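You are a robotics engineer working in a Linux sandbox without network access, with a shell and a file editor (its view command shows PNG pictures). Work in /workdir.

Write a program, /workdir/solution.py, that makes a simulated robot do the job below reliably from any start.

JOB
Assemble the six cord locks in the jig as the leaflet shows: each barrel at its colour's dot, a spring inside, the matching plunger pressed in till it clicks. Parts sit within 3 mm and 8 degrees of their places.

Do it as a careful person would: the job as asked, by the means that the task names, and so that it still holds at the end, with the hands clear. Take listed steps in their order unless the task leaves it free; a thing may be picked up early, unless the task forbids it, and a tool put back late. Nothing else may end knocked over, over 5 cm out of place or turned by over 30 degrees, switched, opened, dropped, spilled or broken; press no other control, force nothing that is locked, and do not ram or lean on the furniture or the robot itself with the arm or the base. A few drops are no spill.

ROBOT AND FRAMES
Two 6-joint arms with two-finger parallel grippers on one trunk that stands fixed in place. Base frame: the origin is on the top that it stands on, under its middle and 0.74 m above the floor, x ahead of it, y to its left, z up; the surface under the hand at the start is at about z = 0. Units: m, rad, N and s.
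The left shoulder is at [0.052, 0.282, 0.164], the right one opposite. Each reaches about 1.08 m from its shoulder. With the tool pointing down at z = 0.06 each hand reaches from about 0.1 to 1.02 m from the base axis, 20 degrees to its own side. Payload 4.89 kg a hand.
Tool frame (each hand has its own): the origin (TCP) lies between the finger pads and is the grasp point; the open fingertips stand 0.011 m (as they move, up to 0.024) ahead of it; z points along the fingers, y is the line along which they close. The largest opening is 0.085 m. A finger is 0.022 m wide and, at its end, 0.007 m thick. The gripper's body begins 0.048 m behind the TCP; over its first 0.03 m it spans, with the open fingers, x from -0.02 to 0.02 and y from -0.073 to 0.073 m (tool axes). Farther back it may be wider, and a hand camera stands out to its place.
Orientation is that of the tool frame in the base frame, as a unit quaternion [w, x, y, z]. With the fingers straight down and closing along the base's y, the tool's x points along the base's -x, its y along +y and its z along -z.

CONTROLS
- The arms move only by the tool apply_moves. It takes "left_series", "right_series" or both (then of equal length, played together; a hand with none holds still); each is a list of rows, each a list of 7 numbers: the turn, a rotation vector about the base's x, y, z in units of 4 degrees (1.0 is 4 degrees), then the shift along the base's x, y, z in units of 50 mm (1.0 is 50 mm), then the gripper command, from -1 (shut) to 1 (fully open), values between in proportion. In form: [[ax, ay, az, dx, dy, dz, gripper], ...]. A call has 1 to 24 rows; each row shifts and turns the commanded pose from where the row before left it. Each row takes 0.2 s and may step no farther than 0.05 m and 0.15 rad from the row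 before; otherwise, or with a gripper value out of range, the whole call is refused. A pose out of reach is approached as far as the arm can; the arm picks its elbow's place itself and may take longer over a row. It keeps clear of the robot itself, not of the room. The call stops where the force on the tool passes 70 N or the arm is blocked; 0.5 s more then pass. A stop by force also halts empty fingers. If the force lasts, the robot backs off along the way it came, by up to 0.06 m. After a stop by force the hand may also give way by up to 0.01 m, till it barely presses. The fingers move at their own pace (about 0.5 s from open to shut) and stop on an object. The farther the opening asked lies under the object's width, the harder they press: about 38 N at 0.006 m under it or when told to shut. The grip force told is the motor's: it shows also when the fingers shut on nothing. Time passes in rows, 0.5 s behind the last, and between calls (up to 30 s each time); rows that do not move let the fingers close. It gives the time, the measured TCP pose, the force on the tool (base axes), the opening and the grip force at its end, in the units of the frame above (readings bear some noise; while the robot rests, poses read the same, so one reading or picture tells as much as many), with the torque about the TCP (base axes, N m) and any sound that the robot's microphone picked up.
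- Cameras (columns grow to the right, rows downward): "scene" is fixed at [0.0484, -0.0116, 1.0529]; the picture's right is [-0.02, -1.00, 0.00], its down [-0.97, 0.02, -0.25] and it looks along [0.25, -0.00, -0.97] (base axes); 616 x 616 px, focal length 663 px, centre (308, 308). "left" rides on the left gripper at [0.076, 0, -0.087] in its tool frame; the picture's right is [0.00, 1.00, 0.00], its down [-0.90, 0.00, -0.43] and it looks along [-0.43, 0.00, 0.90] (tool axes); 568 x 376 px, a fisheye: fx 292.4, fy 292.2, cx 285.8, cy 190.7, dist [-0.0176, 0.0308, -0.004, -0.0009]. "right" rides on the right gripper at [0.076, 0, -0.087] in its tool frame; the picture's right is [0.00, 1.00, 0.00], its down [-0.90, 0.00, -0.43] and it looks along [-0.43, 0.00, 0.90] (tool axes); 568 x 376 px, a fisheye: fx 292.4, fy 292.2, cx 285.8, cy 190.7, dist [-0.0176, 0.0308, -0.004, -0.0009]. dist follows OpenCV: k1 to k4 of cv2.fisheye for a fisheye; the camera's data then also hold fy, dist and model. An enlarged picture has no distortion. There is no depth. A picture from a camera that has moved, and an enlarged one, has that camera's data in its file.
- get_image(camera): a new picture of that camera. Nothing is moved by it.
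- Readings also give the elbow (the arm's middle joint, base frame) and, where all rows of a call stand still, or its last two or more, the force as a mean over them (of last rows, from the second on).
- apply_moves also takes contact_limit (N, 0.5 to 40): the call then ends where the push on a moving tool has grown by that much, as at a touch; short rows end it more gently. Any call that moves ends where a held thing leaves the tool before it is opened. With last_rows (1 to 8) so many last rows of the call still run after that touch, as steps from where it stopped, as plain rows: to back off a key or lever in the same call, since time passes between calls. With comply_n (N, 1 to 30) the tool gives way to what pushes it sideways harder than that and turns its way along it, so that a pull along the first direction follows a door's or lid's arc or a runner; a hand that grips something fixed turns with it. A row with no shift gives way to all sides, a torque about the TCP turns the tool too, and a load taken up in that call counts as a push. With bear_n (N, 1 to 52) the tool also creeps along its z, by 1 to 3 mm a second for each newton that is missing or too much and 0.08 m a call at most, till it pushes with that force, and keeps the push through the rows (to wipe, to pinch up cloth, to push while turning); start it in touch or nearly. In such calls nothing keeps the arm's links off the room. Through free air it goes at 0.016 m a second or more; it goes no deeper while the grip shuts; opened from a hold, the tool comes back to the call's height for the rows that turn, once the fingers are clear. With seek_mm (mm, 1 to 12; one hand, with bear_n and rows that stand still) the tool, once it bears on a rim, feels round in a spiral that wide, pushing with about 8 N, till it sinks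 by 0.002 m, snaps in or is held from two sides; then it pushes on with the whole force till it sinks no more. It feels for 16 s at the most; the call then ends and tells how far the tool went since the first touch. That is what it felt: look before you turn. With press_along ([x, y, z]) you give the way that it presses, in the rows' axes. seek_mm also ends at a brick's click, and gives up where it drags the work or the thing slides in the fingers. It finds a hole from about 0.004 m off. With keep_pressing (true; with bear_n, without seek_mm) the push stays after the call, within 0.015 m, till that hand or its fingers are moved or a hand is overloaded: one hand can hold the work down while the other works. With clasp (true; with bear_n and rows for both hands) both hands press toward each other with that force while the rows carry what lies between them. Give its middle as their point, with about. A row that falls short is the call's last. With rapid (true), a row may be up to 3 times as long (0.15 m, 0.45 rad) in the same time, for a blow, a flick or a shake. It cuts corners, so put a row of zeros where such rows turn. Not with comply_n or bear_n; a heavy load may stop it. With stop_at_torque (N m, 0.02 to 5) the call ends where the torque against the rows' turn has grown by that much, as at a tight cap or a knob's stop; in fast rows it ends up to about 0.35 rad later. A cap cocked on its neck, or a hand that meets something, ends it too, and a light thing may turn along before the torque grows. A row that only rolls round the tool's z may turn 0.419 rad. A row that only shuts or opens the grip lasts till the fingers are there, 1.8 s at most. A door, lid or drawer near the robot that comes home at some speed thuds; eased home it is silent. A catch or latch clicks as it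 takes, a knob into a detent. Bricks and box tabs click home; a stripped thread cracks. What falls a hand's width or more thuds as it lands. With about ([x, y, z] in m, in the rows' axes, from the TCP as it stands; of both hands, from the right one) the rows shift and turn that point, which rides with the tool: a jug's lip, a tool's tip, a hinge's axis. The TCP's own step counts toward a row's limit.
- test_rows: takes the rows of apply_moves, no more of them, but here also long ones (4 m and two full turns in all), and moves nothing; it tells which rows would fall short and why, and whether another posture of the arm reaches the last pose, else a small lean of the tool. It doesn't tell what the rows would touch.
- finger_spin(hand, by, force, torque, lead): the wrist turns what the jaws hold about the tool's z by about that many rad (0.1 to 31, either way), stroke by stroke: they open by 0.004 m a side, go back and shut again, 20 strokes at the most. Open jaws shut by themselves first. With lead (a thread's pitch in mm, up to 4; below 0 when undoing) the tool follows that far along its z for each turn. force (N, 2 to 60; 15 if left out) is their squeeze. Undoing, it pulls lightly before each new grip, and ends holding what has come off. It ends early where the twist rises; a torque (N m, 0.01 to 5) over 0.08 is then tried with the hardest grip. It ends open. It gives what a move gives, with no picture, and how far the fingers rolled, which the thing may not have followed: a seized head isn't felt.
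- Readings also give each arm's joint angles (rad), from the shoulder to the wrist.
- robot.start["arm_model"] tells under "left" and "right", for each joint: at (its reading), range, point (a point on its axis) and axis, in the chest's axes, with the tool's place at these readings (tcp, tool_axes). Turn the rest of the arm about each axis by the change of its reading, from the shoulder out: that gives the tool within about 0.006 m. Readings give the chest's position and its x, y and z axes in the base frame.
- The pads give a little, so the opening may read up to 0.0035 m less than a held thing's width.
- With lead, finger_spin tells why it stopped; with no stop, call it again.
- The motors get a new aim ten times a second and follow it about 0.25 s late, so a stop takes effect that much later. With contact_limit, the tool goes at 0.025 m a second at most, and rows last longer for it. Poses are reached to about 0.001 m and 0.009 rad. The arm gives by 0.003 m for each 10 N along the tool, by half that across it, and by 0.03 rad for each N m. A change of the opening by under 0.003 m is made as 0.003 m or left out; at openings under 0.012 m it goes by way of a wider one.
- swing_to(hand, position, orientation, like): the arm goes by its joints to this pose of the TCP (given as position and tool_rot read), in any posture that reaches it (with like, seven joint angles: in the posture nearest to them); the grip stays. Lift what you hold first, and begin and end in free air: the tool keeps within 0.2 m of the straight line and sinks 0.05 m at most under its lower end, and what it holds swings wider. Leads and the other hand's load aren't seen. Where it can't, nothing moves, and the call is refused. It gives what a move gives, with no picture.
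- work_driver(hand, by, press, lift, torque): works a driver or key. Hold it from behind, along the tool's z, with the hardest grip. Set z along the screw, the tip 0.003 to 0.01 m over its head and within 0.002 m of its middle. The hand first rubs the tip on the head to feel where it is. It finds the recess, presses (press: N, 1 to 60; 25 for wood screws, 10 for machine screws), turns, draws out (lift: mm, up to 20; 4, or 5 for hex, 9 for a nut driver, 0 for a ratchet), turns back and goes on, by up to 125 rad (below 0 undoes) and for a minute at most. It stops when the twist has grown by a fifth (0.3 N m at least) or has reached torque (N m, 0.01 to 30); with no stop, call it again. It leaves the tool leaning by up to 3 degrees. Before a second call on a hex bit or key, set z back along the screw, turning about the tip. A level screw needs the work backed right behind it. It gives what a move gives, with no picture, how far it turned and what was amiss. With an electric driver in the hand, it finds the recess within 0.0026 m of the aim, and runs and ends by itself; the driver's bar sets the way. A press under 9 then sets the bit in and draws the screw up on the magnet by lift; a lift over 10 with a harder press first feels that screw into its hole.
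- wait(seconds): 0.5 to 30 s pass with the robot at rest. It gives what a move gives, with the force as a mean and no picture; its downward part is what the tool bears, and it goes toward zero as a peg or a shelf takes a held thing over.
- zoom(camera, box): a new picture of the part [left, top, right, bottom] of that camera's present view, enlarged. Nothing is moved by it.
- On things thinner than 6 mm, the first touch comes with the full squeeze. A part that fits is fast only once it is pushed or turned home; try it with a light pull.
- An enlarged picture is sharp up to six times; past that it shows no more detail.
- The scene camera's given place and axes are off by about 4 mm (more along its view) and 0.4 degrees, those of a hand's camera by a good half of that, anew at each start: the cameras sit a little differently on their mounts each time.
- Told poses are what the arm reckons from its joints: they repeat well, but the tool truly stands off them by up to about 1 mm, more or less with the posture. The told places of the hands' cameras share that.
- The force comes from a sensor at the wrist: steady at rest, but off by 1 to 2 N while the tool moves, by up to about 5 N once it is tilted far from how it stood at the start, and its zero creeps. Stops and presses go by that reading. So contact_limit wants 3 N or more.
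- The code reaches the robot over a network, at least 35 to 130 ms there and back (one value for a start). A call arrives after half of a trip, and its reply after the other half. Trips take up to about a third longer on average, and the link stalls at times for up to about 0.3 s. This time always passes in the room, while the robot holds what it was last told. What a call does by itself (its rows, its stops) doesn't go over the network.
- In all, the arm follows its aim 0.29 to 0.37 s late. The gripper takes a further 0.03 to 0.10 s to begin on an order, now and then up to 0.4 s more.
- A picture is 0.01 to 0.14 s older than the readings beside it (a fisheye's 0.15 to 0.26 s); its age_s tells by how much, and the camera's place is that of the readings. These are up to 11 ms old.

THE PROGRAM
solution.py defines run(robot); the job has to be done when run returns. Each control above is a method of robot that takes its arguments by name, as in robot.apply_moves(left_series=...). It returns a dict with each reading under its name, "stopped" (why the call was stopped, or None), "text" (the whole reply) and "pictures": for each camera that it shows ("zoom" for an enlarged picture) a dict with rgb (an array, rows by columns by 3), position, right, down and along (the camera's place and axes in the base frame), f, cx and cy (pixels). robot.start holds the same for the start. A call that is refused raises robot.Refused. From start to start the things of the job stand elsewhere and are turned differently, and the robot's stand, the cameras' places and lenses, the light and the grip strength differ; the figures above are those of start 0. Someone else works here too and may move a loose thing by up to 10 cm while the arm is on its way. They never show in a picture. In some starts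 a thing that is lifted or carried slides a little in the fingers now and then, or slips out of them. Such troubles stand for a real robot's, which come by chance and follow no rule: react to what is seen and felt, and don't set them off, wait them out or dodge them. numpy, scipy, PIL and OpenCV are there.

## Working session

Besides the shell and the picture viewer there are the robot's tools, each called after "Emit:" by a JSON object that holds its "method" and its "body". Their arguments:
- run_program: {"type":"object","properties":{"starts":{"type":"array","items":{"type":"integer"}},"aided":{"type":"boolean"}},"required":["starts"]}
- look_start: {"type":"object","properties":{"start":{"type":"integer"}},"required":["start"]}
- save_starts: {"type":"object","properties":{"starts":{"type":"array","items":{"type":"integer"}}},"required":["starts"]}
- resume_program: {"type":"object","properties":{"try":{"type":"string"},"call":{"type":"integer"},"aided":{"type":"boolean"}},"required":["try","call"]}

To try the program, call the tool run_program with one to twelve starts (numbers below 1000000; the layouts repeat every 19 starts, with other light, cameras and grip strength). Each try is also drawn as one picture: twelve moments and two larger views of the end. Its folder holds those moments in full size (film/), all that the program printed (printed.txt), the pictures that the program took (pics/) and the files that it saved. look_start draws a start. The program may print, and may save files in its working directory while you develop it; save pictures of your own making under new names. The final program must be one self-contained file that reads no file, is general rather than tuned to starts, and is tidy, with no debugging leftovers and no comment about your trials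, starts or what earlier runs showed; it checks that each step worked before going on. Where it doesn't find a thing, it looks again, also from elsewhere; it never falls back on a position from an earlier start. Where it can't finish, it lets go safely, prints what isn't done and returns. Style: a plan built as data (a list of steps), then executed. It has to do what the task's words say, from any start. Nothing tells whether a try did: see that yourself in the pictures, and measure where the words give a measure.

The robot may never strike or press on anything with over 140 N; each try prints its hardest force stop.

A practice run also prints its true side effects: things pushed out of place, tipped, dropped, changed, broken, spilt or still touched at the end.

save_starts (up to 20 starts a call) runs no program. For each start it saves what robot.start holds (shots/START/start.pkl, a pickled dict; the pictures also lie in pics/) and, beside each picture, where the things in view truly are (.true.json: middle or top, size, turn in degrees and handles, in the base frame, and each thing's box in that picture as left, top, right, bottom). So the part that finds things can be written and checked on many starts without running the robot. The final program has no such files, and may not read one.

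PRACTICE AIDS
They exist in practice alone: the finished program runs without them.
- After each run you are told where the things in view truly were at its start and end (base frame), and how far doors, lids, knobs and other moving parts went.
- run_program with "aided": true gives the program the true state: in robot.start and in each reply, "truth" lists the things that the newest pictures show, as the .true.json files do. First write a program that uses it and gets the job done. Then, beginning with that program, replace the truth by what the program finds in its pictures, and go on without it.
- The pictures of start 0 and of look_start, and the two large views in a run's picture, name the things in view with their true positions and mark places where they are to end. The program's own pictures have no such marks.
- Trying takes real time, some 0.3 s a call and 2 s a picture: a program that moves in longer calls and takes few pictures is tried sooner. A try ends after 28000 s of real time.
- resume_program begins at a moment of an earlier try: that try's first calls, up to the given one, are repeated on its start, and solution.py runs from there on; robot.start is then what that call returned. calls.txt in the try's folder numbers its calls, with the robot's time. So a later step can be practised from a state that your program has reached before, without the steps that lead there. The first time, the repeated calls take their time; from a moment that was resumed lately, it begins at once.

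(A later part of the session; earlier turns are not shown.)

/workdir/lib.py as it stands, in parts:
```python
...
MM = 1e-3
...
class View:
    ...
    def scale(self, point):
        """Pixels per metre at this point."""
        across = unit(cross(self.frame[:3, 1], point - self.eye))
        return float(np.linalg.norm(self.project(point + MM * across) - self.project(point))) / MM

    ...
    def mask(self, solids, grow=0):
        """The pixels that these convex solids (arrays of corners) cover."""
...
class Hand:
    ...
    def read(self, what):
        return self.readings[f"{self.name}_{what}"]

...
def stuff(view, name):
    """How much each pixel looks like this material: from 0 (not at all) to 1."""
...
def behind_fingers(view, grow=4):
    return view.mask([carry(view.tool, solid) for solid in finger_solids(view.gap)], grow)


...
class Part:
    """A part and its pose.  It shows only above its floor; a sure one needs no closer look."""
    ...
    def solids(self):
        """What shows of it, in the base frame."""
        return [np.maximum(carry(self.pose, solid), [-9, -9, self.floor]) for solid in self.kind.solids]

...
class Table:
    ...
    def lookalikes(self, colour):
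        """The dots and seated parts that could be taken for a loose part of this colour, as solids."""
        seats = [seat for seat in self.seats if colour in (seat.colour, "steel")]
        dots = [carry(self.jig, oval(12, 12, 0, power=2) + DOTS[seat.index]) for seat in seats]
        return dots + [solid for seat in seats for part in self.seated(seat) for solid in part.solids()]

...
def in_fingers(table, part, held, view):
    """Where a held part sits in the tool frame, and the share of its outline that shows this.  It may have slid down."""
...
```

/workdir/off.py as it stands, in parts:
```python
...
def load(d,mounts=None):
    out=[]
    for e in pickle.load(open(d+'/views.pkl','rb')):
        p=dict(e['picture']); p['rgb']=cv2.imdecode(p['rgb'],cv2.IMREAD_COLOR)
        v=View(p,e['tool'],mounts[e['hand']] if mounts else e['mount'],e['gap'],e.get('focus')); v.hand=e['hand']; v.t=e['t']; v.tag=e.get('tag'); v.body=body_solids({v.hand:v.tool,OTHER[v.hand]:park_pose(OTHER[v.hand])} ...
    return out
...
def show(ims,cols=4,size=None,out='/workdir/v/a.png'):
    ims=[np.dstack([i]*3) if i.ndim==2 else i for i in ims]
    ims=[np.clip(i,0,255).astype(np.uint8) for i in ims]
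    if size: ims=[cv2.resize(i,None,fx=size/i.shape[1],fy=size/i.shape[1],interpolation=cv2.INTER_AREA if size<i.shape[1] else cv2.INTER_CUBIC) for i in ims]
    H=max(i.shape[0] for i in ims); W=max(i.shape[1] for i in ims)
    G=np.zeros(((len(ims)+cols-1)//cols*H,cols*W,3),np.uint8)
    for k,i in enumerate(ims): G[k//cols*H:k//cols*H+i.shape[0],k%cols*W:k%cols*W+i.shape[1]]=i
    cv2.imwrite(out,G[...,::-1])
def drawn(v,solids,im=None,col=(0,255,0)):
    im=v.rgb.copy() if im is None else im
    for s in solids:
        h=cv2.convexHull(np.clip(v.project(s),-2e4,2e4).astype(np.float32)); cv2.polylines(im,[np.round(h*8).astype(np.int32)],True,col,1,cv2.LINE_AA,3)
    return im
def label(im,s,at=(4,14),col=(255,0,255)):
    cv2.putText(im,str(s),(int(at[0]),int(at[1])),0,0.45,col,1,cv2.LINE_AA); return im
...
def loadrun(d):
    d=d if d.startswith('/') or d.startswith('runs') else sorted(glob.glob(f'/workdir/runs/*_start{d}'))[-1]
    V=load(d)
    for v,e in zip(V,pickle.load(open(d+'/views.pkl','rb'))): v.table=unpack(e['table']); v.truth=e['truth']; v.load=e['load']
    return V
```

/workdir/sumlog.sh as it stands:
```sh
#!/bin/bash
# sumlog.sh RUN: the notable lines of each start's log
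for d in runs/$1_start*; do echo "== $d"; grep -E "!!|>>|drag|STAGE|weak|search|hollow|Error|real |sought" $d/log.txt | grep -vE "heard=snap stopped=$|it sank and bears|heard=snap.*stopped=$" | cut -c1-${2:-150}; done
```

View /workdir/runs/022_start15/film.png

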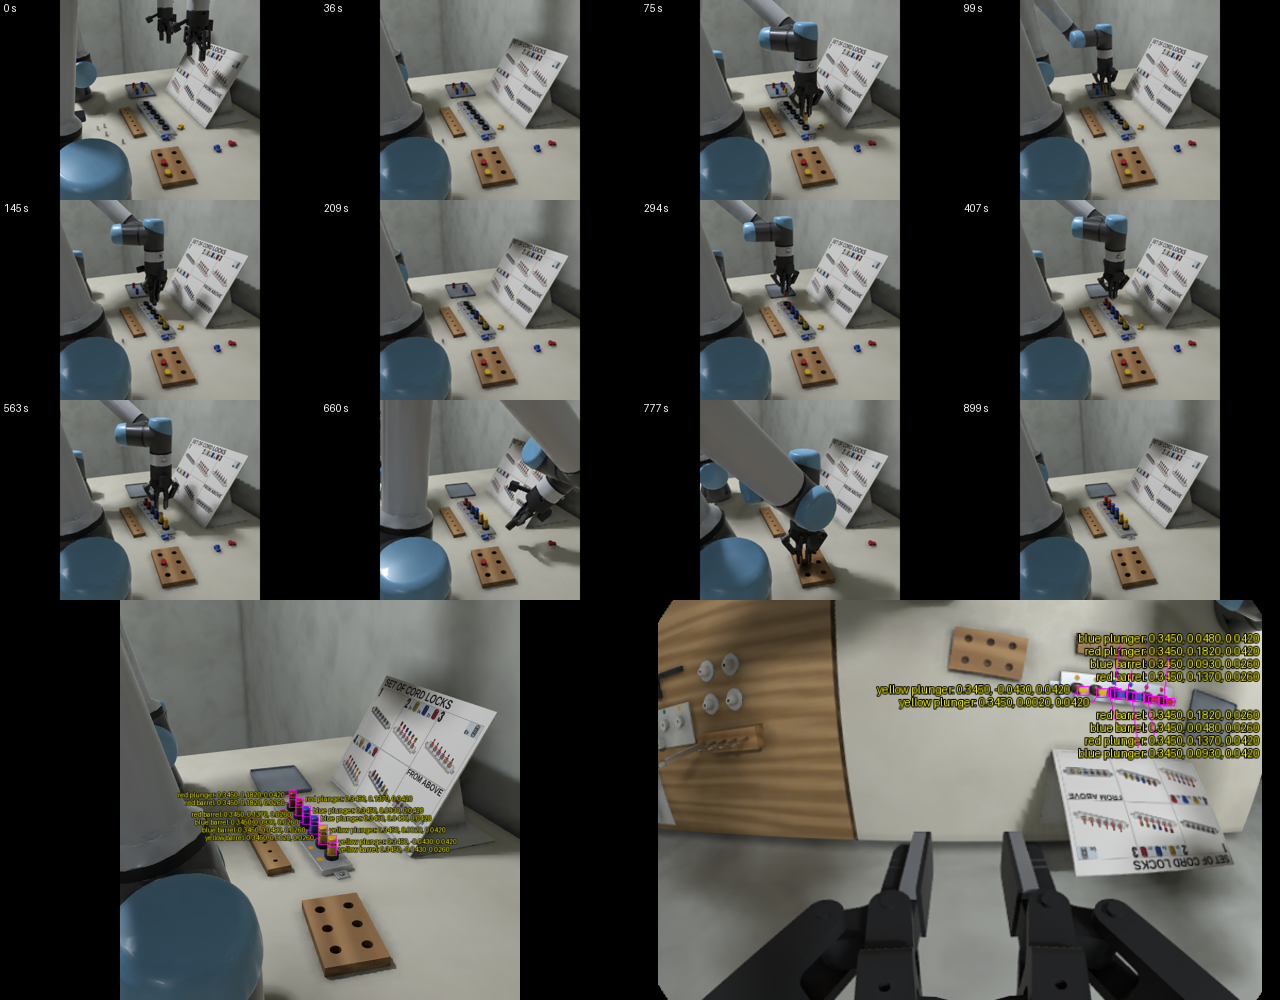

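Emit:
{"method": "run_program", "body": {"starts": [39,41,42,43,44,45,46,47], "aided": true}}

```text
start 39: the program ran to its end; ended at 699 s after 527 calls; force stops 0; side effects: none; picture: runs/023_start39/film.png
truly, at the start (base frame, m): red barrel middle [0.23, 0.21, 0.018], turned -103.0 degrees; small spring middle [0.233, 0.035, 0.008], turned 88.0 degrees; red barrel middle [0.204, 0.268, 0.018], turned -125.0 degrees; small spring middle [0.118, -0.009, 0.008], turned -45.0 degrees; blue barrel middle [0.172, 0.184, 0.018], turned -108.0 degrees; small spring middle [0.237, -0.031, 0.008], turned 109.0 degrees; blue barrel middle [0.246, 0.252, 0.018], turned -91.0 degrees; small spring middle [0.242, 0.067, 0.008], turned 47.0 degrees; yellow barrel middle [0.188, 0.226, 0.018], turned -117.0 degrees; yellow barrel middle [0.214, 0.168, 0.018], turned -100.0 degrees; small spring middle [0.148, -0.149, 0.008], turned 70.0 degrees; red plunger middle [0.181, -0.276, 0.017], turned -105.0 degrees; red plunger middle [0.319, -0.506, 0.007], turned 137.0 degrees; blue plunger middle [0.193, -0.233, 0.017], turned -105.0 degrees; blue plunger middle [0.36, -0.222, 0.007], turned -58.0 degrees; yellow plunger middle [0.17, -0.32, 0.017], turned -105.0 degrees
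truly, at the end (base frame, m): red barrel middle [0.295, 0.083, 0.026], turned 90.0 degrees; red barrel middle [0.295, 0.038, 0.026], turned -90.0 degrees; blue barrel middle [0.295, -0.008, 0.026], turned 90.0 degrees; blue barrel middle [0.295, -0.052, 0.026], turned 90.0 degrees; yellow barrel middle [0.295, -0.142, 0.026], turned -91.0 degrees; yellow barrel middle [0.295, -0.097, 0.026], turned 90.0 degrees; red plunger middle [0.295, 0.038, 0.042], turned -89.0 degrees; red plunger middle [0.295, 0.083, 0.042], turned 89.0 degrees; blue plunger middle [0.295, -0.052, 0.042], turned -90.0 degrees; blue plunger middle [0.295, -0.008, 0.042], turned -91.0 degrees; yellow plunger middle [0.295, -0.142, 0.042], turned -91.0 degrees; yellow plunger middle [0.295, -0.097, 0.042], turned 90.0 degrees
All six cord locks are assembled.

start 41: the program ran to its end; ended at 909 s after 668 calls; force stops 0; side effects: none; picture: runs/023_start41/film.png
truly, at the start (base frame, m): red barrel middle [0.451, 0.255, 0.018], turned -87.0 degrees; small spring middle [0.114, 0.027, 0.008], turned -84.0 degrees; red barrel middle [0.41, 0.304, 0.018], turned -109.0 degrees; small spring middle [0.155, 0.044, 0.008], turned 84.0 degrees; blue barrel middle [0.402, 0.214, 0.018], turned -92.0 degrees; small spring middle [0.268, 0.011, 0.017], turned -91.0 degrees; blue barrel middle [0.455, 0.3, 0.018], turned -75.0 degrees; small spring middle [0.203, -0.128, 0.008], turned 152.0 degrees; yellow barrel middle [0.406, 0.259, 0.018], turned -101.0 degrees; small spring middle [0.176, -0.062, 0.008], turned -164.0 degrees; yellow barrel middle [0.447, 0.21, 0.018], turned -84.0 degrees; small spring middle [0.145, -0.048, 0.008], turned -71.0 degrees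; red plunger middle [0.155, -0.157, 0.007], turned -9.0 degrees; red plunger middle [0.357, -0.365, 0.017], turned -90.0 degrees; blue plunger middle [0.229, -0.184, 0.007], turned -38.0 degrees; blue plunger middle [0.396, -0.285, 0.007], turned 92.0 degrees
truly, at the end (base frame, m): red barrel middle [0.345, 0.083, 0.026], turned 91.0 degrees; red barrel middle [0.345, 0.038, 0.026], turned 86.0 degrees; blue barrel middle [0.345, -0.053, 0.026], turned 90.0 degrees; blue barrel middle [0.345, -0.008, 0.026], turned -90.0 degrees; yellow barrel middle [0.345, -0.097, 0.026], turned 91.0 degrees; yellow barrel middle [0.345, -0.143, 0.026], turned -90.0 degrees; red plunger middle [0.345, 0.083, 0.042], turned 92.0 degrees; red plunger middle [0.345, 0.038, 0.042], turned -91.0 degrees; blue plunger middle [0.345, -0.008, 0.042], turned 91.0 degrees; blue plunger middle [0.345, -0.053, 0.042], turned 90.0 degrees; yellow plunger middle [0.345, -0.143, 0.042], turned -91.0 degrees; yellow plunger middle [0.345, -0.097, 0.042], turned 91.0 degrees
set the barrel in seat 2: it is not in the fingers
All six cord locks are assembled.

start 42: the program ran to its end; ended at 780 s after 553 calls; force stops 0; side effects: none; picture: runs/023_start42/film.png
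truly, at the start (base frame, m): red barrel middle [0.318, 0.35, 0.018], turned -70.0 degrees; small spring middle [0.178, 0.148, 0.008], turned 68.0 degrees; red barrel middle [0.264, 0.385, 0.018], turned -92.0 degrees; small spring middle [0.193, 0.066, 0.008], turned -178.0 degrees; blue barrel middle [0.283, 0.297, 0.018], turned -75.0 degrees; small spring middle [0.153, 0.073, 0.008], turned -117.0 degrees; blue barrel middle [0.308, 0.394, 0.018], turned -58.0 degrees; small spring middle [0.169, -0.008, 0.008], turned 81.0 degrees; yellow barrel middle [0.273, 0.341, 0.018], turned -84.0 degrees; small spring middle [0.297, 0.03, 0.008], turned 2.0 degrees; yellow barrel middle [0.327, 0.306, 0.018], turned -67.0 degrees; small spring middle [0.197, -0.001, 0.008], turned 176.0 degrees; red plunger middle [0.213, -0.11, 0.007], turned -105.0 degrees; red plunger middle [0.393, -0.297, 0.007], turned -46.0 degrees; blue plunger middle [0.312, -0.175, 0.017], turned -90.0 degrees; blue plunger middle [0.357, -0.22, 0.017], turned -90.0 degrees
truly, at the end (base frame, m): red barrel middle [0.345, 0.182, 0.026], turned -90.0 degrees; red barrel middle [0.345, 0.137, 0.026], turned -90.0 degrees; blue barrel middle [0.345, 0.093, 0.026], turned -90.0 degrees; blue barrel middle [0.345, 0.048, 0.026], turned 90.0 degrees; yellow barrel middle [0.345, -0.042, 0.026], turned -90.0 degrees; yellow barrel middle [0.345, 0.003, 0.026], turned -90.0 degrees; red plunger middle [0.345, 0.137, 0.042], turned 89.0 degrees; red plunger middle [0.345, 0.182, 0.042], turned 90.0 degrees; blue plunger middle [0.345, 0.093, 0.042], turned -91.0 degrees; blue plunger middle [0.345, 0.048, 0.042], turned -90.0 degrees; yellow plunger middle [0.345, -0.042, 0.042], turned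 91.0 degrees; yellow plunger middle [0.345, 0.003, 0.042], turned -92.0 degrees
All six cord locks are assembled.

start 43: the program ran to its end; ended at 778 s after 555 calls; force stops 0; side effects: none; picture: runs/023_start43/film.png
truly, at the start (base frame, m): red barrel middle [0.327, 0.355, 0.018], turned -65.0 degrees; small spring middle [0.1, 0.123, 0.008], turned 100.0 degrees; red barrel middle [0.271, 0.385, 0.018], turned -87.0 degrees; small spring middle [0.164, 0.168, 0.008], turned 105.0 degrees; blue barrel middle [0.297, 0.299, 0.018], turned -70.0 degrees; small spring middle [0.121, 0.155, 0.008], turned 11.0 degrees; blue barrel middle [0.314, 0.398, 0.018], turned -53.0 degrees; small spring middle [0.108, 0.018, 0.008], turned 140.0 degrees; yellow barrel middle [0.284, 0.342, 0.018], turned -79.0 degrees; yellow barrel middle [0.34, 0.312, 0.018], turned -62.0 degrees; red plunger middle [0.18, -0.159, 0.007], turned -164.0 degrees; red plunger middle [0.308, -0.315, 0.017], turned -90.0 degrees; blue plunger middle [0.403, -0.041, 0.007], turned -121.0 degrees; blue plunger middle [0.378, -0.193, 0.007], turned -171.0 degrees; yellow plunger middle [0.263, -0.315, 0.017], turned -90.0 degrees; yellow plunger middle [0.339, -0.111, 0.007], turned 41.0 degrees
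truly, at the end (base frame, m): red barrel middle [0.295, 0.132, 0.026], turned 90.0 degrees; red barrel middle [0.295, 0.088, 0.026], turned 90.0 degrees; blue barrel middle [0.295, 0.043, 0.026], turned -90.0 degrees; blue barrel middle [0.295, -0.002, 0.026], turned 91.0 degrees; yellow barrel middle [0.295, -0.047, 0.026], turned -90.0 degrees; yellow barrel middle [0.295, -0.093, 0.026], turned 90.0 degrees; red plunger middle [0.295, 0.132, 0.042], turned 90.0 degrees; red plunger middle [0.295, 0.088, 0.042], turned -90.0 degrees; blue plunger middle [0.295, 0.043, 0.042], turned 89.0 degrees; blue plunger middle [0.295, -0.002, 0.042], turned 90.0 degrees; yellow plunger middle [0.295, -0.093, 0.042], turned -91.0 degrees; yellow plunger middle [0.295, -0.047, 0.042], turned -90.0 degrees
All six cord locks are assembled.

start 44: the program ran to its end; ended at 838 s after 575 calls; force stops 0; side effects: none; picture: runs/023_start44/film.png
truly, at the start (base frame, m): red barrel middle [0.331, 0.316, 0.018], turned -88.0 degrees; red barrel middle [0.291, 0.366, 0.018], turned -110.0 degrees; small spring middle [0.189, 0.169, 0.008], turned -7.0 degrees; blue barrel middle [0.282, 0.277, 0.018], turned -93.0 degrees; small spring middle [0.142, 0.027, 0.008], turned -97.0 degrees; blue barrel middle [0.336, 0.361, 0.018], turned -76.0 degrees; small spring middle [0.132, -0.059, 0.008], turned 30.0 degrees; yellow barrel middle [0.286, 0.321, 0.018], turned -102.0 degrees; small spring middle [0.104, -0.033, 0.008], turned -137.0 degrees; yellow barrel middle [0.326, 0.272, 0.018], turned -85.0 degrees; red plunger middle [0.094, -0.198, 0.007], turned 111.0 degrees; red plunger middle [0.448, -0.335, 0.007], turned -72.0 degrees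; blue plunger middle [0.221, -0.17, 0.007], turned 152.0 degrees; blue plunger middle [0.307, -0.27, 0.017], turned -90.0 degrees; yellow plunger middle [0.164, -0.215, 0.007], turned -3.0 degrees; yellow plunger middle [0.32, -0.161, 0.007], turned 37.0 degrees
truly, at the end (base frame, m): red barrel middle [0.295, 0.132, 0.026], turned -90.0 degrees; red barrel middle [0.295, 0.088, 0.026], turned -90.0 degrees; blue barrel middle [0.295, 0.043, 0.026], turned 90.0 degrees; blue barrel middle [0.295, -0.002, 0.026], turned -90.0 degrees; yellow barrel middle [0.295, -0.047, 0.026], turned -90.0 degrees; yellow barrel middle [0.295, -0.093, 0.026], turned -90.0 degrees; red plunger middle [0.295, 0.088, 0.042], turned 91.0 degrees; red plunger middle [0.295, 0.132, 0.042], turned 91.0 degrees; blue plunger middle [0.295, 0.043, 0.042], turned 88.0 degrees; blue plunger middle [0.295, -0.002, 0.042], turned -89.0 degrees; yellow plunger middle [0.295, -0.093, 0.042], turned 93.0 degrees; yellow plunger middle [0.295, -0.047, 0.042], turned 90.0 degrees
All six cord locks are assembled.

start 45: the program ran to its end; ended at 1667 s after 1071 calls; force stops 0; side effects: none; picture: runs/023_start45/film.png
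truly, at the start (base frame, m): red barrel middle [0.267, 0.328, 0.018], turned -110.0 degrees; red barrel middle [0.248, 0.389, 0.018], turned -132.0 degrees; blue barrel middle [0.206, 0.31, 0.018], turned -115.0 degrees; blue barrel middle [0.288, 0.368, 0.018], turned -98.0 degrees; small spring middle [0.221, 0.039, 0.017], turned -90.0 degrees; yellow barrel middle [0.227, 0.349, 0.018], turned -124.0 degrees; yellow barrel middle [0.246, 0.289, 0.018], turned -107.0 degrees; red plunger middle [0.262, -0.27, 0.017], turned -90.0 degrees; red plunger middle [0.205, -0.2, 0.007], turned 5.0 degrees; blue plunger middle [0.378, -0.118, 0.007], turned 138.0 degrees; blue plunger middle [0.378, -0.291, 0.007], turned 146.0 degrees; yellow plunger middle [0.157, -0.302, 0.007], turned 13.0 degrees; yellow plunger middle [0.354, -0.162, 0.007], turned 107.0 degrees; leaflet middle [0.551, -0.06, 0.133], turned -93.0 degrees; spring holder middle [0.221, 0.057, 0.007], turned -90.0 degrees; plunger holder middle [0.285, -0.27, 0.008], turned -90.0 degrees
truly, at the end (base frame, m): red barrel middle [0.295, 0.132, 0.026], turned 89.0 degrees; red barrel middle [0.295, 0.087, 0.026], turned 90.0 degrees; blue barrel middle [0.295, -0.002, 0.026], turned 90.0 degrees; blue barrel middle [0.295, 0.043, 0.026], turned 90.0 degrees; yellow barrel middle [0.295, -0.093, 0.026], turned 90.0 degrees; yellow barrel middle [0.295, -0.047, 0.026], turned 92.0 degrees; red plunger middle [0.295, 0.087, 0.042], turned 90.0 degrees; red plunger middle [0.295, 0.132, 0.042], turned -91.0 degrees; blue plunger middle [0.295, -0.002, 0.042], turned 90.0 degrees; blue plunger middle [0.295, 0.043, 0.042], turned 91.0 degrees; yellow plunger middle [0.295, -0.093, 0.042], turned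 -93.0 degrees; yellow plunger middle [0.295, -0.047, 0.042], turned 93.0 degrees
set the plunger in seat 5: it does not sit in its seat
set the plunger in seat 5: it does not go in
set the plunger in seat 6: no red plunger is to be found
All six cord locks are assembled.

start 46: the program ran to its end; ended at 1136 s after 735 calls; force stops 0; side effects: none; picture: runs/023_start46/film.png
truly, at the start (base frame, m): red barrel middle [0.259, 0.365, 0.018], turned -67.0 degrees; small spring middle [0.282, 0.228, 0.008], turned 127.0 degrees; red barrel middle [0.204, 0.397, 0.018], turned -89.0 degrees; small spring middle [0.207, 0.217, 0.008], turned -28.0 degrees; blue barrel middle [0.227, 0.31, 0.018], turned -72.0 degrees; blue barrel middle [0.248, 0.408, 0.018], turned -55.0 degrees; yellow barrel middle [0.215, 0.353, 0.018], turned -81.0 degrees; small spring middle [0.287, -0.068, 0.008], turned 158.0 degrees; yellow barrel middle [0.27, 0.321, 0.018], turned -64.0 degrees; small spring middle [0.256, -0.064, 0.008], turned 168.0 degrees; red plunger middle [0.312, -0.22, 0.017], turned -90.0 degrees; red plunger middle [0.484, -0.287, 0.007], turned -172.0 degrees; blue plunger middle [0.174, -0.069, 0.007], turned 167.0 degrees; blue plunger middle [0.413, -0.231, 0.007], turned -44.0 degrees; yellow plunger middle [0.368, -0.365, 0.007], turned 162.0 degrees; yellow plunger middle [0.435, -0.173, 0.007], turned -99.0 degrees
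truly, at the end (base frame, m): red barrel middle [0.345, 0.137, 0.026], turned 90.0 degrees; red barrel middle [0.345, 0.182, 0.026], turned 90.0 degrees; blue barrel middle [0.345, 0.092, 0.026], turned -91.0 degrees; blue barrel middle [0.345, 0.047, 0.026], turned -91.0 degrees; yellow barrel middle [0.345, 0.003, 0.026], turned -89.0 degrees; yellow barrel middle [0.345, -0.042, 0.026], turned 91.0 degrees; red plunger middle [0.345, 0.137, 0.042], turned -90.0 degrees; red plunger middle [0.345, 0.182, 0.042], turned 93.0 degrees; blue plunger middle [0.345, 0.047, 0.042], turned -93.0 degrees; blue plunger middle [0.277, 0.106, 0.007], turned -13.0 degrees; yellow plunger middle [0.345, -0.042, 0.042], turned 93.0 degrees; yellow plunger middle [0.345, 0.003, 0.042], turned 87.0 degrees
set the barrel in seat 5: the red barrel is no longer there
set the plunger in seat 4: it is not in the fingers
set the plunger in seat 4: it does not sit in its seat
set the plunger in seat 4: the blue plunger cannot be gripped where it lies
set the plunger in seat 4: the blue plunger cannot be gripped where it lies
set the plunger in seat 4: the blue plunger cannot be gripped where it lies
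set the plunger in seat 4: the blue plunger cannot be gripped where it lies
Not done: set the plunger in seat 4; straighten the plunger in seat 4; press the plunger in seat 4; check the lock in seat 4

start 47: the program ran to its end; ended at 164 s after 118 calls; force stops 0; side effects: none; picture: runs/023_start47/film.png
truly, at the start (base frame, m): red barrel middle [0.276, 0.386, 0.018], turned -69.0 degrees; red barrel middle [0.222, 0.42, 0.018], turned -91.0 degrees; blue barrel middle [0.242, 0.332, 0.018], turned -74.0 degrees; blue barrel middle [0.266, 0.43, 0.018], turned -57.0 degrees; small spring middle [0.188, 0.063, 0.008], turned -149.0 degrees; yellow barrel middle [0.232, 0.376, 0.018], turned -83.0 degrees; yellow barrel middle [0.286, 0.343, 0.018], turned -66.0 degrees; red plunger middle [0.15, -0.218, 0.017], turned -90.0 degrees; red plunger middle [0.392, -0.132, 0.007], turned 46.0 degrees; blue plunger middle [0.167, -0.129, 0.007], turned 82.0 degrees; blue plunger middle [0.264, -0.206, 0.007], turned 145.0 degrees; yellow plunger middle [0.15, -0.263, 0.017], turned -90.0 degrees; yellow plunger middle [0.331, -0.038, 0.007], turned 141.0 degrees; leaflet middle [0.468, 0.165, 0.133], turned -92.0 degrees; spring holder middle [0.145, 0.07, 0.007], turned -90.0 degrees
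truly, at the end (base frame, m): red barrel middle [0.276, 0.386, 0.018], turned -69.0 degrees; red barrel middle [0.222, 0.42, 0.018], turned -91.0 degrees; blue barrel middle [0.242, 0.332, 0.018], turned -74.0 degrees; small spring middle [0.035, 0.157, 0.008], turned -7.0 degrees; blue barrel middle [0.266, 0.43, 0.018], turned -57.0 degrees; yellow barrel middle [0.232, 0.376, 0.018], turned -83.0 degrees; yellow barrel middle [0.245, -0.042, 0.026], turned 91.0 degrees; small spring middle [0.04, 0.114, 0.008], turned -153.0 degrees; red plunger middle [0.15, -0.218, 0.017], turned -90.0 degrees; red plunger middle [0.392, -0.132, 0.007], turned 46.0 degrees; blue plunger middle [0.167, -0.129, 0.007], turned 82.0 degrees; blue plunger middle [0.264, -0.206, 0.007], turned 145.0 degrees; yellow plunger middle [0.15, -0.263, 0.017], turned -90.0 degrees; yellow plunger middle [0.331, -0.038, 0.007], turned 141.0 degrees; barrel tray middle [0.254, 0.381, 0.006], turned -77.0 degrees; leaflet middle [0.468, 0.165, 0.133], turned -92.0 degrees
set the barrel in seat 2: the arm fell short
set the barrel in seat 2: the arm fell short
set the barrel in seat 2: the arm fell short
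set the barrel in seat 2: the arm fell short
set the barrel in seat 2: the arm fell short
set the barrel in seat 2: the arm fell short
set the barrel in seat 2: the arm fell short
set the barrel in seat 2: the arm fell short
set the barrel in seat 2: the arm fell short
set the barrel in seat 2: the arm fell short
un(robot)
         ~~~~^^^^^^^
  File "solution.py", line 1881, in run
    step.action()
    ~~~~~~~~~~~^^
  File "solution.py", line 1773, in fit_part
    self.pick(part, grasp)
    ~~~~~~~~~^^^^^^^^^^^^^
  File "solution.py", line 1642, in pick
    self.hand.grip(grasp.opening)
    ~~~~~~~~~~~~~~^^^^^^^^^^^^^^^
  File "solution.py", line 415, in grip
    self.send([[0] * 6])
    ~~~~~~~~~^^^^^^^^^^^
  File "solution.py", line 381, in send
    return self.take_in(self.robot.apply_moves(**{f"{self.name}_series": series}, **options))
                        ~~~~~~~~~~~~~~~~~~~~~~^^^^^^^^^^^^^^^^^^^^^^^^^^^^^^^^^^^^^^^^^^^^^^
  File "solution.py", line 1905, in f
    if STATE['calls']>MAXCALLS or STATE.get('troubles',0)>MAXTROUBLES: raise RuntimeError('dev guard')
                                                                       ^^^^^^^^^^^^^^^^^^^^^^^^^^^^^^^
RuntimeError: dev guard
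```

```bash
cd /workdir; ./sumlog.sh 023 160 | grep -v "search " | awk '/start47/{f=1} f{n++; if(n>7) next} {print}'; tail -n 26 runs/023_start47/log.txt | head -3 | cut -c1-200; grep -n "for 1" -A3 runs/023_start47/log.txt | head -12 | cut -c1-250
```

```text
== runs/023_start39
[103 v20 c78] hollow 40 210
[165 v25 c119] sought at [-1.   0.3 -0. ]
[699 v83 c527] !! All six cord locks are assembled.
real 580 cpu 20
== runs/023_start41
[102 v18 c80] >> apply_moves heard=None stopped=stopped in row 24 (left hand): the held thing left the tool
[107 v18 c80] weak gap 10.8 asked 10.4 F 0.0
[107 v18 c80] !! set the barrel in seat 2: it is not in the fingers
[168 v31 c121] hollow 35 191
[287 v42 c204] sought at [-0.7 -0.  -0.3]
[594 v76 c438] blue plunger for 2 at [ 395.9 -284.9    6.9] right c2.5 -0/0>-90/-0 STAGE
[670 v84 c493] blue plunger for 3 at [ 229.5 -184.3    6.7] right c2.8 -126/0>0/0 STAGE
[754 v91 c552] weak gap 14.8 asked 8.9 F 0.3
[798 v96 c587] red plunger for 5 at [ 155.3 -156.8    6.6] right c3.0 -100/0>45/-0 STAGE
[908 v109 c668] !! All six cord locks are assembled.
real 694 cpu 22
== runs/023_start42
[143 v22 c107] sought at [-0.5  0.  -0.1]
[200 v28 c150] sought at [ 0.1  1.  -0.4]
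[683 v73 c485] red plunger for 5 at [ 392.4 -296.9    7.1] right c4.5 -48/0>45/0 STAGE
[780 v85 c553] !! All six cord locks are assembled.
real 624 cpu 19
== runs/023_start43
[104 v20 c77] hollow 36 174
[778 v87 c555] !! All six cord locks are assembled.
real 636 cpu 17
== runs/023_start44
[110 v20 c78] hollow 27 165
[123 v21 c88] weak gap 14.9 asked 10.4 F 0.0
[203 v28 c139] sought at [ 0.3  0.3 -0.1]
[482 v57 c337] yellow plunger for 0 at [ 164.4 -214.7    6.6] right c3.3 88/10>-180/10 STAGE
[838 v92 c575] !! All six cord locks are assembled.
real 648 cpu 19
== runs/023_start45
[89 v16 c63] sought at [0.5 0.7 0.1]
[108 v20 c77] hollow 32 138
[492 v59 c338] yellow plunger for 0 at [ 156.6 -302.2    6.8] right c4.9 102/35>135/35 STAGE
[772 v85 c527] !! set the plunger in seat 5: it does not sit in its seat
[1406 v194 c905] sought at [-0.6  0.4  9. ]
[1430 v195 c913] sought at [3.5 5.4 9.7]
[1456 v196 c922] sought at [5.1 1.8 8.6]
[1456 v196 c923] !! set the plunger in seat 5: it does not go in
[1514 v201 c964] !! set the plunger in seat 6: no red plunger is to be found
[1564 v213 c1001] red plunger for 5 at [423.5  75.9   7. ] right c3.8 0/0>90/-0 STAGE
[1667 v225 c1071] !! All six cord locks are assembled.
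real 1201 cpu 45
== runs/023_start46
[183 v27 c136] !! set the barrel in seat 5: the red barrel is no longer there
[262 v39 c187] sought at [ 1.5 -0.3 -0.2]
[688 v79 c473] >> apply_moves heard=None stopped=stopped in row 16 (left hand): the held thing left the tool
[692 v79 c473] weak gap 13.5 asked 14.0 F 0.0
[692 v79 c473] !! set the plunger in seat 4: it is not in the fingers
[774 v93 c528] sought at [1.1 1.4 0.3]
[784 v95 c536] !! set the plunger in seat 4: it does not sit in its seat
[834 v107 c574] !! set the plunger in seat 4: the blue plunger cannot be gripped where it lies
[847 v109 c580] drag blue plunger left 75/0 by [ 12.5 -21.7   0. ]
[867 v109 c586] dragged [ 12.3 -21.7  -6. ] [-0.3, -0.4, 0.7]
[878 v112 c596] !! set the plunger in seat 4: the blue plunger cannot be gripped where it lies
[892 v114 c602] drag blue plunger left 75/0 by [ 12.5 -21.7   0. ]
[909 v114 c607] dragged [ 12.2 -22.2  -7.2] [-0.3, -0.4, 0.8]
[921 v117 c617] !! set the plunger in seat 4: the blue plunger cannot be gripped where it lies
[934 v119 c623] drag blue plunger left -60/0 by [ 12.5 -21.7   0. ]
[954 v119 c628] dragged [ 10.4 -22.5  -5.1] [-0.3, 0.0, 0.5]
[965 v122 c638] !! set the plunger in seat 4: the blue plunger cannot be gripped where it lies
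[979 v124 c644] drag blue plunger left 75/0 by [ 12.5 -21.7   0. ]
[999 v124 c649] dragged [ 11.4 -21.   -6.1] [-0.4, -0.1, 0.7]
[1136 v138 c735] !! Not done: set the plunger in seat 4; straighten the plunger in seat 4; press the plunger in seat 4; check the lock in seat 4
real 937 cpu 70
== runs/023_start47
[99 v18 c73] !! set the barrel in seat 2: the arm fell short
[106 v19 c78] !! set the barrel in seat 2: the arm fell short
[114 v20 c83] !! set the barrel in seat 2: the arm fell short
[121 v21 c88] !! set the barrel in seat 2: the arm fell short
[128 v22 c93] !! set the barrel in seat 2: the arm fell short
[135 v23 c98] !! set the barrel in seat 2: the arm fell short
[164 v27 c118] blue barrel for 2 at [264.3 431.3  17.2] left c1.3 -54/20>-90/20 
Traceback (most recent call last):
  File "solution.py", line 1934, in run
```

```bash
cd /workdir && sed -n 10,22p runs/023_start47/log.txt | cut -c1-200; sed -n 66,76p runs/023_start47/calls.txt | cut -c1-330
```

```text
[80 v16 c60] seat [ 1.5 -0.4  0. ] share 1.00
[85 v16 c63] lower short -0.0 of 10.0 at [-0.1 -0.3 -0. ]
[90 v17 c68] TRUE yellow barrel [245 -42  26] y91.0 t0
[90 v17 c68] top barrel share 1.00 off 1.8 0.6
[90 v17 c68] content 0 yellow holds 0 dark 0.18 ring -0.2 rim 181
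[99 v18 c73] !! set the barrel in seat 2: the arm fell short
[106 v19 c78] !! set the barrel in seat 2: the arm fell short
[114 v20 c83] !! set the barrel in seat 2: the arm fell short
[121 v21 c88] !! set the barrel in seat 2: the arm fell short
[128 v22 c93] !! set the barrel in seat 2: the arm fell short
[135 v23 c98] !! set the barrel in seat 2: the arm fell short
[142 v24 c103] !! set the barrel in seat 2: the arm fell short
[150 v25 c108] !! set the barrel in seat 2: the arm fell short
66 89.3 s apply_moves
67 90.4 s wait
68 90.5 s zoom
69 94.0 s apply_moves
70 95.2 s wait
71 95.2 s zoom
72 98.0 s apply_moves
73 99.1 s wait
74 101.3 s apply_moves
75 102.4 s wait
76 102.5 s zoom
```

```bash
cd /workdir && awk '/c51[0-9]\]/,/c565\]/' runs/023_start45/log.txt | head -24 | cut -c1-190; echo ...; awk '/c8[89][0-9]\]/,/c1005\]/' runs/023_start45/log.txt | grep -v search | head -50 | cut -c1-190
```

```text
[752 v82 c512] grip gap 14.7 of 14.9 F 17.3 off [-0.4  0.   0.6]
[758 v83 c516] TRUE held red plunger [-0.1  0.2  0.2] tilt 0 yaw -91.0
[758 v83 c516] held [-1.9  0.   4. ] [-0.  19.7  0.1] share 0.83
[758 v83 c516] seat [-0.1  0.4 -0. ] share 0.77
[763 v83 c519] lower short 0.0 of 8.0 at [ 0.6 -0.3  0.5]
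[768 v84 c524] TRUE red barrel [295  87  26] y90.0 t0; red plunger [295  85  45] y-91.0 t20
[768 v84 c524] top barrel share 0.58 off 0.4 0.5
[768 v84 c524] content 4 red holds 2 dark 1.00 ring 0.9 rim 146
[768 v84 c524] top plunger share 0.56 off 0.5 9.2
[772 v85 c527] TRUE red barrel [295  87  26] y90.0 t0; red plunger [295  85  45] y-91.0 t20
[772 v85 c527] top barrel share 0.55 off 0.8 0.6
[772 v85 c527] content 4 red holds 2 dark 1.36 ring -0.1 rim 78
[772 v85 c527] top plunger share 0.55 off 0.4 6.0
[772 v85 c527] !! set the plunger in seat 5: it does not sit in its seat
[812 v95 c558] survey 10 views 1 parts racks 2 tray True lacking [('plunger', 'red')]
[818 v96 c561] TRUE red barrel [295  87  26] y90.0 t0; red plunger [295  85  45] y-91.0 t20
[818 v96 c561] top barrel share 0.57 off 0.6 1.2
[818 v96 c561] content 4 red holds 2 dark 1.04 ring 1.0 rim 157
[818 v96 c561] top plunger share 0.52 off 0.2 8.8
[822 v97 c564] TRUE red barrel [295  87  26] y90.0 t0; red plunger [295  85  45] y-91.0 t20
[822 v97 c564] top barrel share 0.58 off 1.0 -0.1
[822 v97 c564] content 4 red holds 2 dark 1.01 ring 1.4 rim 150
[822 v97 c564] top plunger share 0.52 off 0.7 8.8
[825 v98 c567] TRUE red barrel [295 132  26] y90.0 t0; small spring [295 132  22] y-91.0 t0
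...
[1368 v192 c886] inspect red plunger -> red plunger [ 205.5 -200.2    6.9] axis [ 1.2 -9.8  1.7] x [ 9.9  1.  -1.3] q 0.97
[1368 v192 c886] red plunger for 4 at [ 205.5 -200.2    6.9] left c2.9 -83/40>7/-40 
[1380 v193 c891] refit [-0.1 -0.4 -0. ] -1 q 0.97
[1388 v193 c896] grip gap 19.5 of 20.0 F 17.0 off [-0.3 -0.   1.1]
[1395 v194 c900] TRUE held red plunger [-1.  -0.4 -0.6] tilt 0 yaw 88.0
[1395 v194 c900] held [ 0.   0.1 -0.2] [ 0.5 -0.4  0.6] share 0.95
[1395 v194 c900] seat [0.4 0.5 0. ] share 0.91
[1400 v194 c904] lower short 14.4 of 8.0 at [ 0.2 -0.5 14.4]
[1400 v194 c905] >> apply_moves heard=None stopped=stopped in row 2 (left hand): it sank and bears again, or is held from two sides
[1406 v194 c905] sought at [-0.6  0.4  9. ]
[1409 v195 c909] TRUE held red plunger [ 0.1  1.  14.2] tilt 5 yaw 83.0
[1409 v195 c909] held [-2.1 -0.1 -2.2] [0.  0.1 0. ] share 0.08
[1409 v195 c909] seat [0.1 0.2 0. ] share 0.87
[1413 v195 c912] lower short 9.2 of 8.0 at [0.6 0.3 9.2]
[1430 v195 c913] sought at [3.5 5.4 9.7]
[1434 v196 c918] TRUE held red plunger [ 0.3 -0.1 15.8] tilt 4 yaw 82.0
[1434 v196 c918] held [-1.3 -0.  -1.3] [-0.  -0.3 -0. ] share 0.03
[1434 v196 c918] seat [0.4 0.3 0. ] share 0.90
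[1438 v196 c921] lower short 8.9 of 8.0 at [-0.2 -0.1  8.9]
[1456 v196 c922] sought at [5.1 1.8 8.6]
[1456 v196 c923] !! set the plunger in seat 5: it does not go in
[1472 v198 c934] inspect red plunger -> red plunger [365.8  78.9  12. ] axis [-0. -0. 10.] x [ 0.1 10.   0. ] q 0.94
[1472 v198 c934] red plunger for 4 at [365.8  78.9  12. ] left c0.6 89/0>-90/-0 
[1477 v199 c938] refit [ 0.4 -0.7 -0. ] 3 q 0.96
[1484 v199 c943] grip gap 14.7 of 14.9 F 18.1 off [ 0.  -0.   0.3]
[1493 v200 c948] TRUE held red plunger [-0.3 -0.  -0.1] tilt 0 yaw 90.0
[1493 v200 c948] held [-0.1  0.1  0.3] [0.  0.9 0.3] share 0.91
[1493 v200 c948] seat [ 0.  -0.3 -0. ] share 0.76
[1497 v200 c951] lower short 0.0 of 8.0 at [0.1 0.8 0.7]
[1502 v201 c956] TRUE red barrel [295  87  26] y90.0 t0; red plunger [295  87  43] y90.0 t0
[1502 v201 c956] top barrel share 0.65 off 0.7 -5.4
[1502 v201 c956] content 4 red holds 2 dark 1.03 ring 0.1 rim 172
[1502 v201 c956] top plunger share 1.00 off 0.5 -0.1
[1510 v201 c961] press 4 touch 1.5 force 20 [-1.2, 1.7, 18.7] depth 0.5 snaps 0
[1510 v201 c962] >> apply_moves heard=snap stopped=
[1512 v201 c962] press 4 touch 1.5 force 35 [-3.3, 3.9, 35.0] depth -0.6 snaps 1
[1514 v201 c964] !! set the plunger in seat 6: no red plunger is to be found
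[1552 v211 c995] survey 10 views 1 parts racks 2 tray True lacking []
[1564 v213 c1001] inspect red plunger -> red plunger [423.5  75.9   7. ] axis [9.8 0.  1.7] x [-0.1 10.   0.8] q 0.94
[1564 v213 c1001] red plunger for 5 at [423.5  75.9   7. ] right c3.8 0/0>90/-0 STAGE
[1573 v214 c1005] refit [-0.2  0.1 -0. ] -0 q 0.98
```

```bash
cd /workdir && awk '/c46[0-9]\]/,/c597\]/' runs/023_start46/log.txt | grep -vE "search|top barrel" | cut -c1-190 | tail -n 32;  cat > t9.py <<'E'
exec(open('off.py').read())
V=loadrun('45'); v=V[83]
part=Part(KN[v.load[0]],v.load[1],np.eye(4)); held,share=in_fingers(v.table,part,v.load[2],v)
im=drawn(v,replace(part,pose=v.tool@v.load[2]).solids()); im=drawn(v,replace(part,pose=v.tool@held).solids(),im,(255,255,0))
hidden = behind_fingers(v)|v.mask(v.table.lookalikes('red'), int(1.5 * MM * v.scale(v.focus)))
sc=stuff(v,'red')
ims=[np.clip(v.rgb*1.8,0,255),im,np.dstack([sc*255,sc*255,hidden*160]),V[84].rgb]
W=loadrun('46')
ims+=[label(W[k].rgb.copy(),k) for k in (93,94,108,111)]
show(ims,4,380)
E
python3 t9.py
```

```text
[1050 v128 c680] press 4 touch 1.2 force 20 [-3.3, 0.0, 18.2] depth -0.8 snaps 1
[1066 v130 c689] inspect red plunger -> red plunger [ 483.9 -286.9    6.9] axis [-1.2  9.8  1.7] x [-9.9 -1.4  0.9] q 0.95
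[1066 v130 c689] red plunger for 5 at [ 483.9 -286.9    6.9] right c2.3 97/35>-5/-45 
[1077 v131 c694] refit [ 0.2  0.5 -0. ] -0 q 0.94
[1084 v131 c699] grip gap 19.5 of 19.9 F 18.6 off [0.9 0.  0.7]
[1091 v132 c703] TRUE held red plunger [0.6 0.2 0.5] tilt 1 yaw 97.0
[1091 v132 c703] held [ 0.  -0.   0.4] [-0.   1.5 -0. ] share 1.00
[1091 v132 c703] seat [-0.2 -0.3  0. ] share 1.00
[1095 v132 c706] lower short 0.0 of 8.0 at [0.5 0.7 5.8]
[1106 v133 c712] TRUE red barrel [345 183  26] y89.0 t0; red plunger [345 183  43] y92.0 t0
[1106 v133 c712] content 5 red holds 2 dark 1.01 ring 0.0 rim 114
[1106 v133 c712] top plunger share 1.00 off 0.3 2.4
[1113 v133 c716] press 5 touch 1.1 force 20 [-1.0, 0.1, 19.4] depth 0.2 snaps 0
[1113 v133 c717] >> apply_moves heard=snap stopped=
[1116 v133 c717] press 5 touch 1.1 force 35 [-4.1, 1.9, 36.2] depth -1.0 snaps 1
[1121 v134 c722] TRUE yellow barrel [345 -42  26] y91.0 t0; yellow plunger [345 -42  42] y93.0 t0
[1121 v134 c722] content 0 yellow holds 3 dark 1.01 ring -0.1 rim 171
[1121 v134 c722] top plunger share 1.00 off 0.4 3.0
[1124 v135 c725] TRUE yellow barrel [345   3  26] y-89.0 t0; yellow plunger [345   3  42] y87.0 t0
[1124 v135 c725] content 1 yellow holds 3 dark 1.01 ring 0.0 rim 171
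[1124 v135 c725] top plunger share 1.00 off 0.3 -2.6
[1126 v136 c728] TRUE blue barrel [345  47  26] y-91.0 t0; blue plunger [345  47  42] y-93.0 t0
[1126 v136 c728] content 2 blue holds 3 dark 1.01 ring 0.0 rim 107
[1126 v136 c728] top plunger share 1.00 off 0.9 -2.7
[1130 v137 c731] TRUE red barrel [345 137  26] y90.0 t0; red plunger [345 137  42] y-90.0 t0
[1130 v137 c731] content 4 red holds 3 dark 1.01 ring -0.0 rim 114
[1130 v137 c731] top plunger share 1.00 off 1.1 -0.5
[1132 v138 c734] TRUE red barrel [345 182  26] y90.0 t0; red plunger [345 182  42] y93.0 t0
[1132 v138 c734] content 5 red holds 3 dark 1.00 ring 0.2 rim 125
[1132 v138 c734] top plunger share 1.00 off 1.4 2.6
[1136 v138 c735] !! Not done: set the plunger in seat 4; straighten the plunger in seat 4; press the plunger in seat 4; check the lock in seat 4
real 937 cpu 70
```

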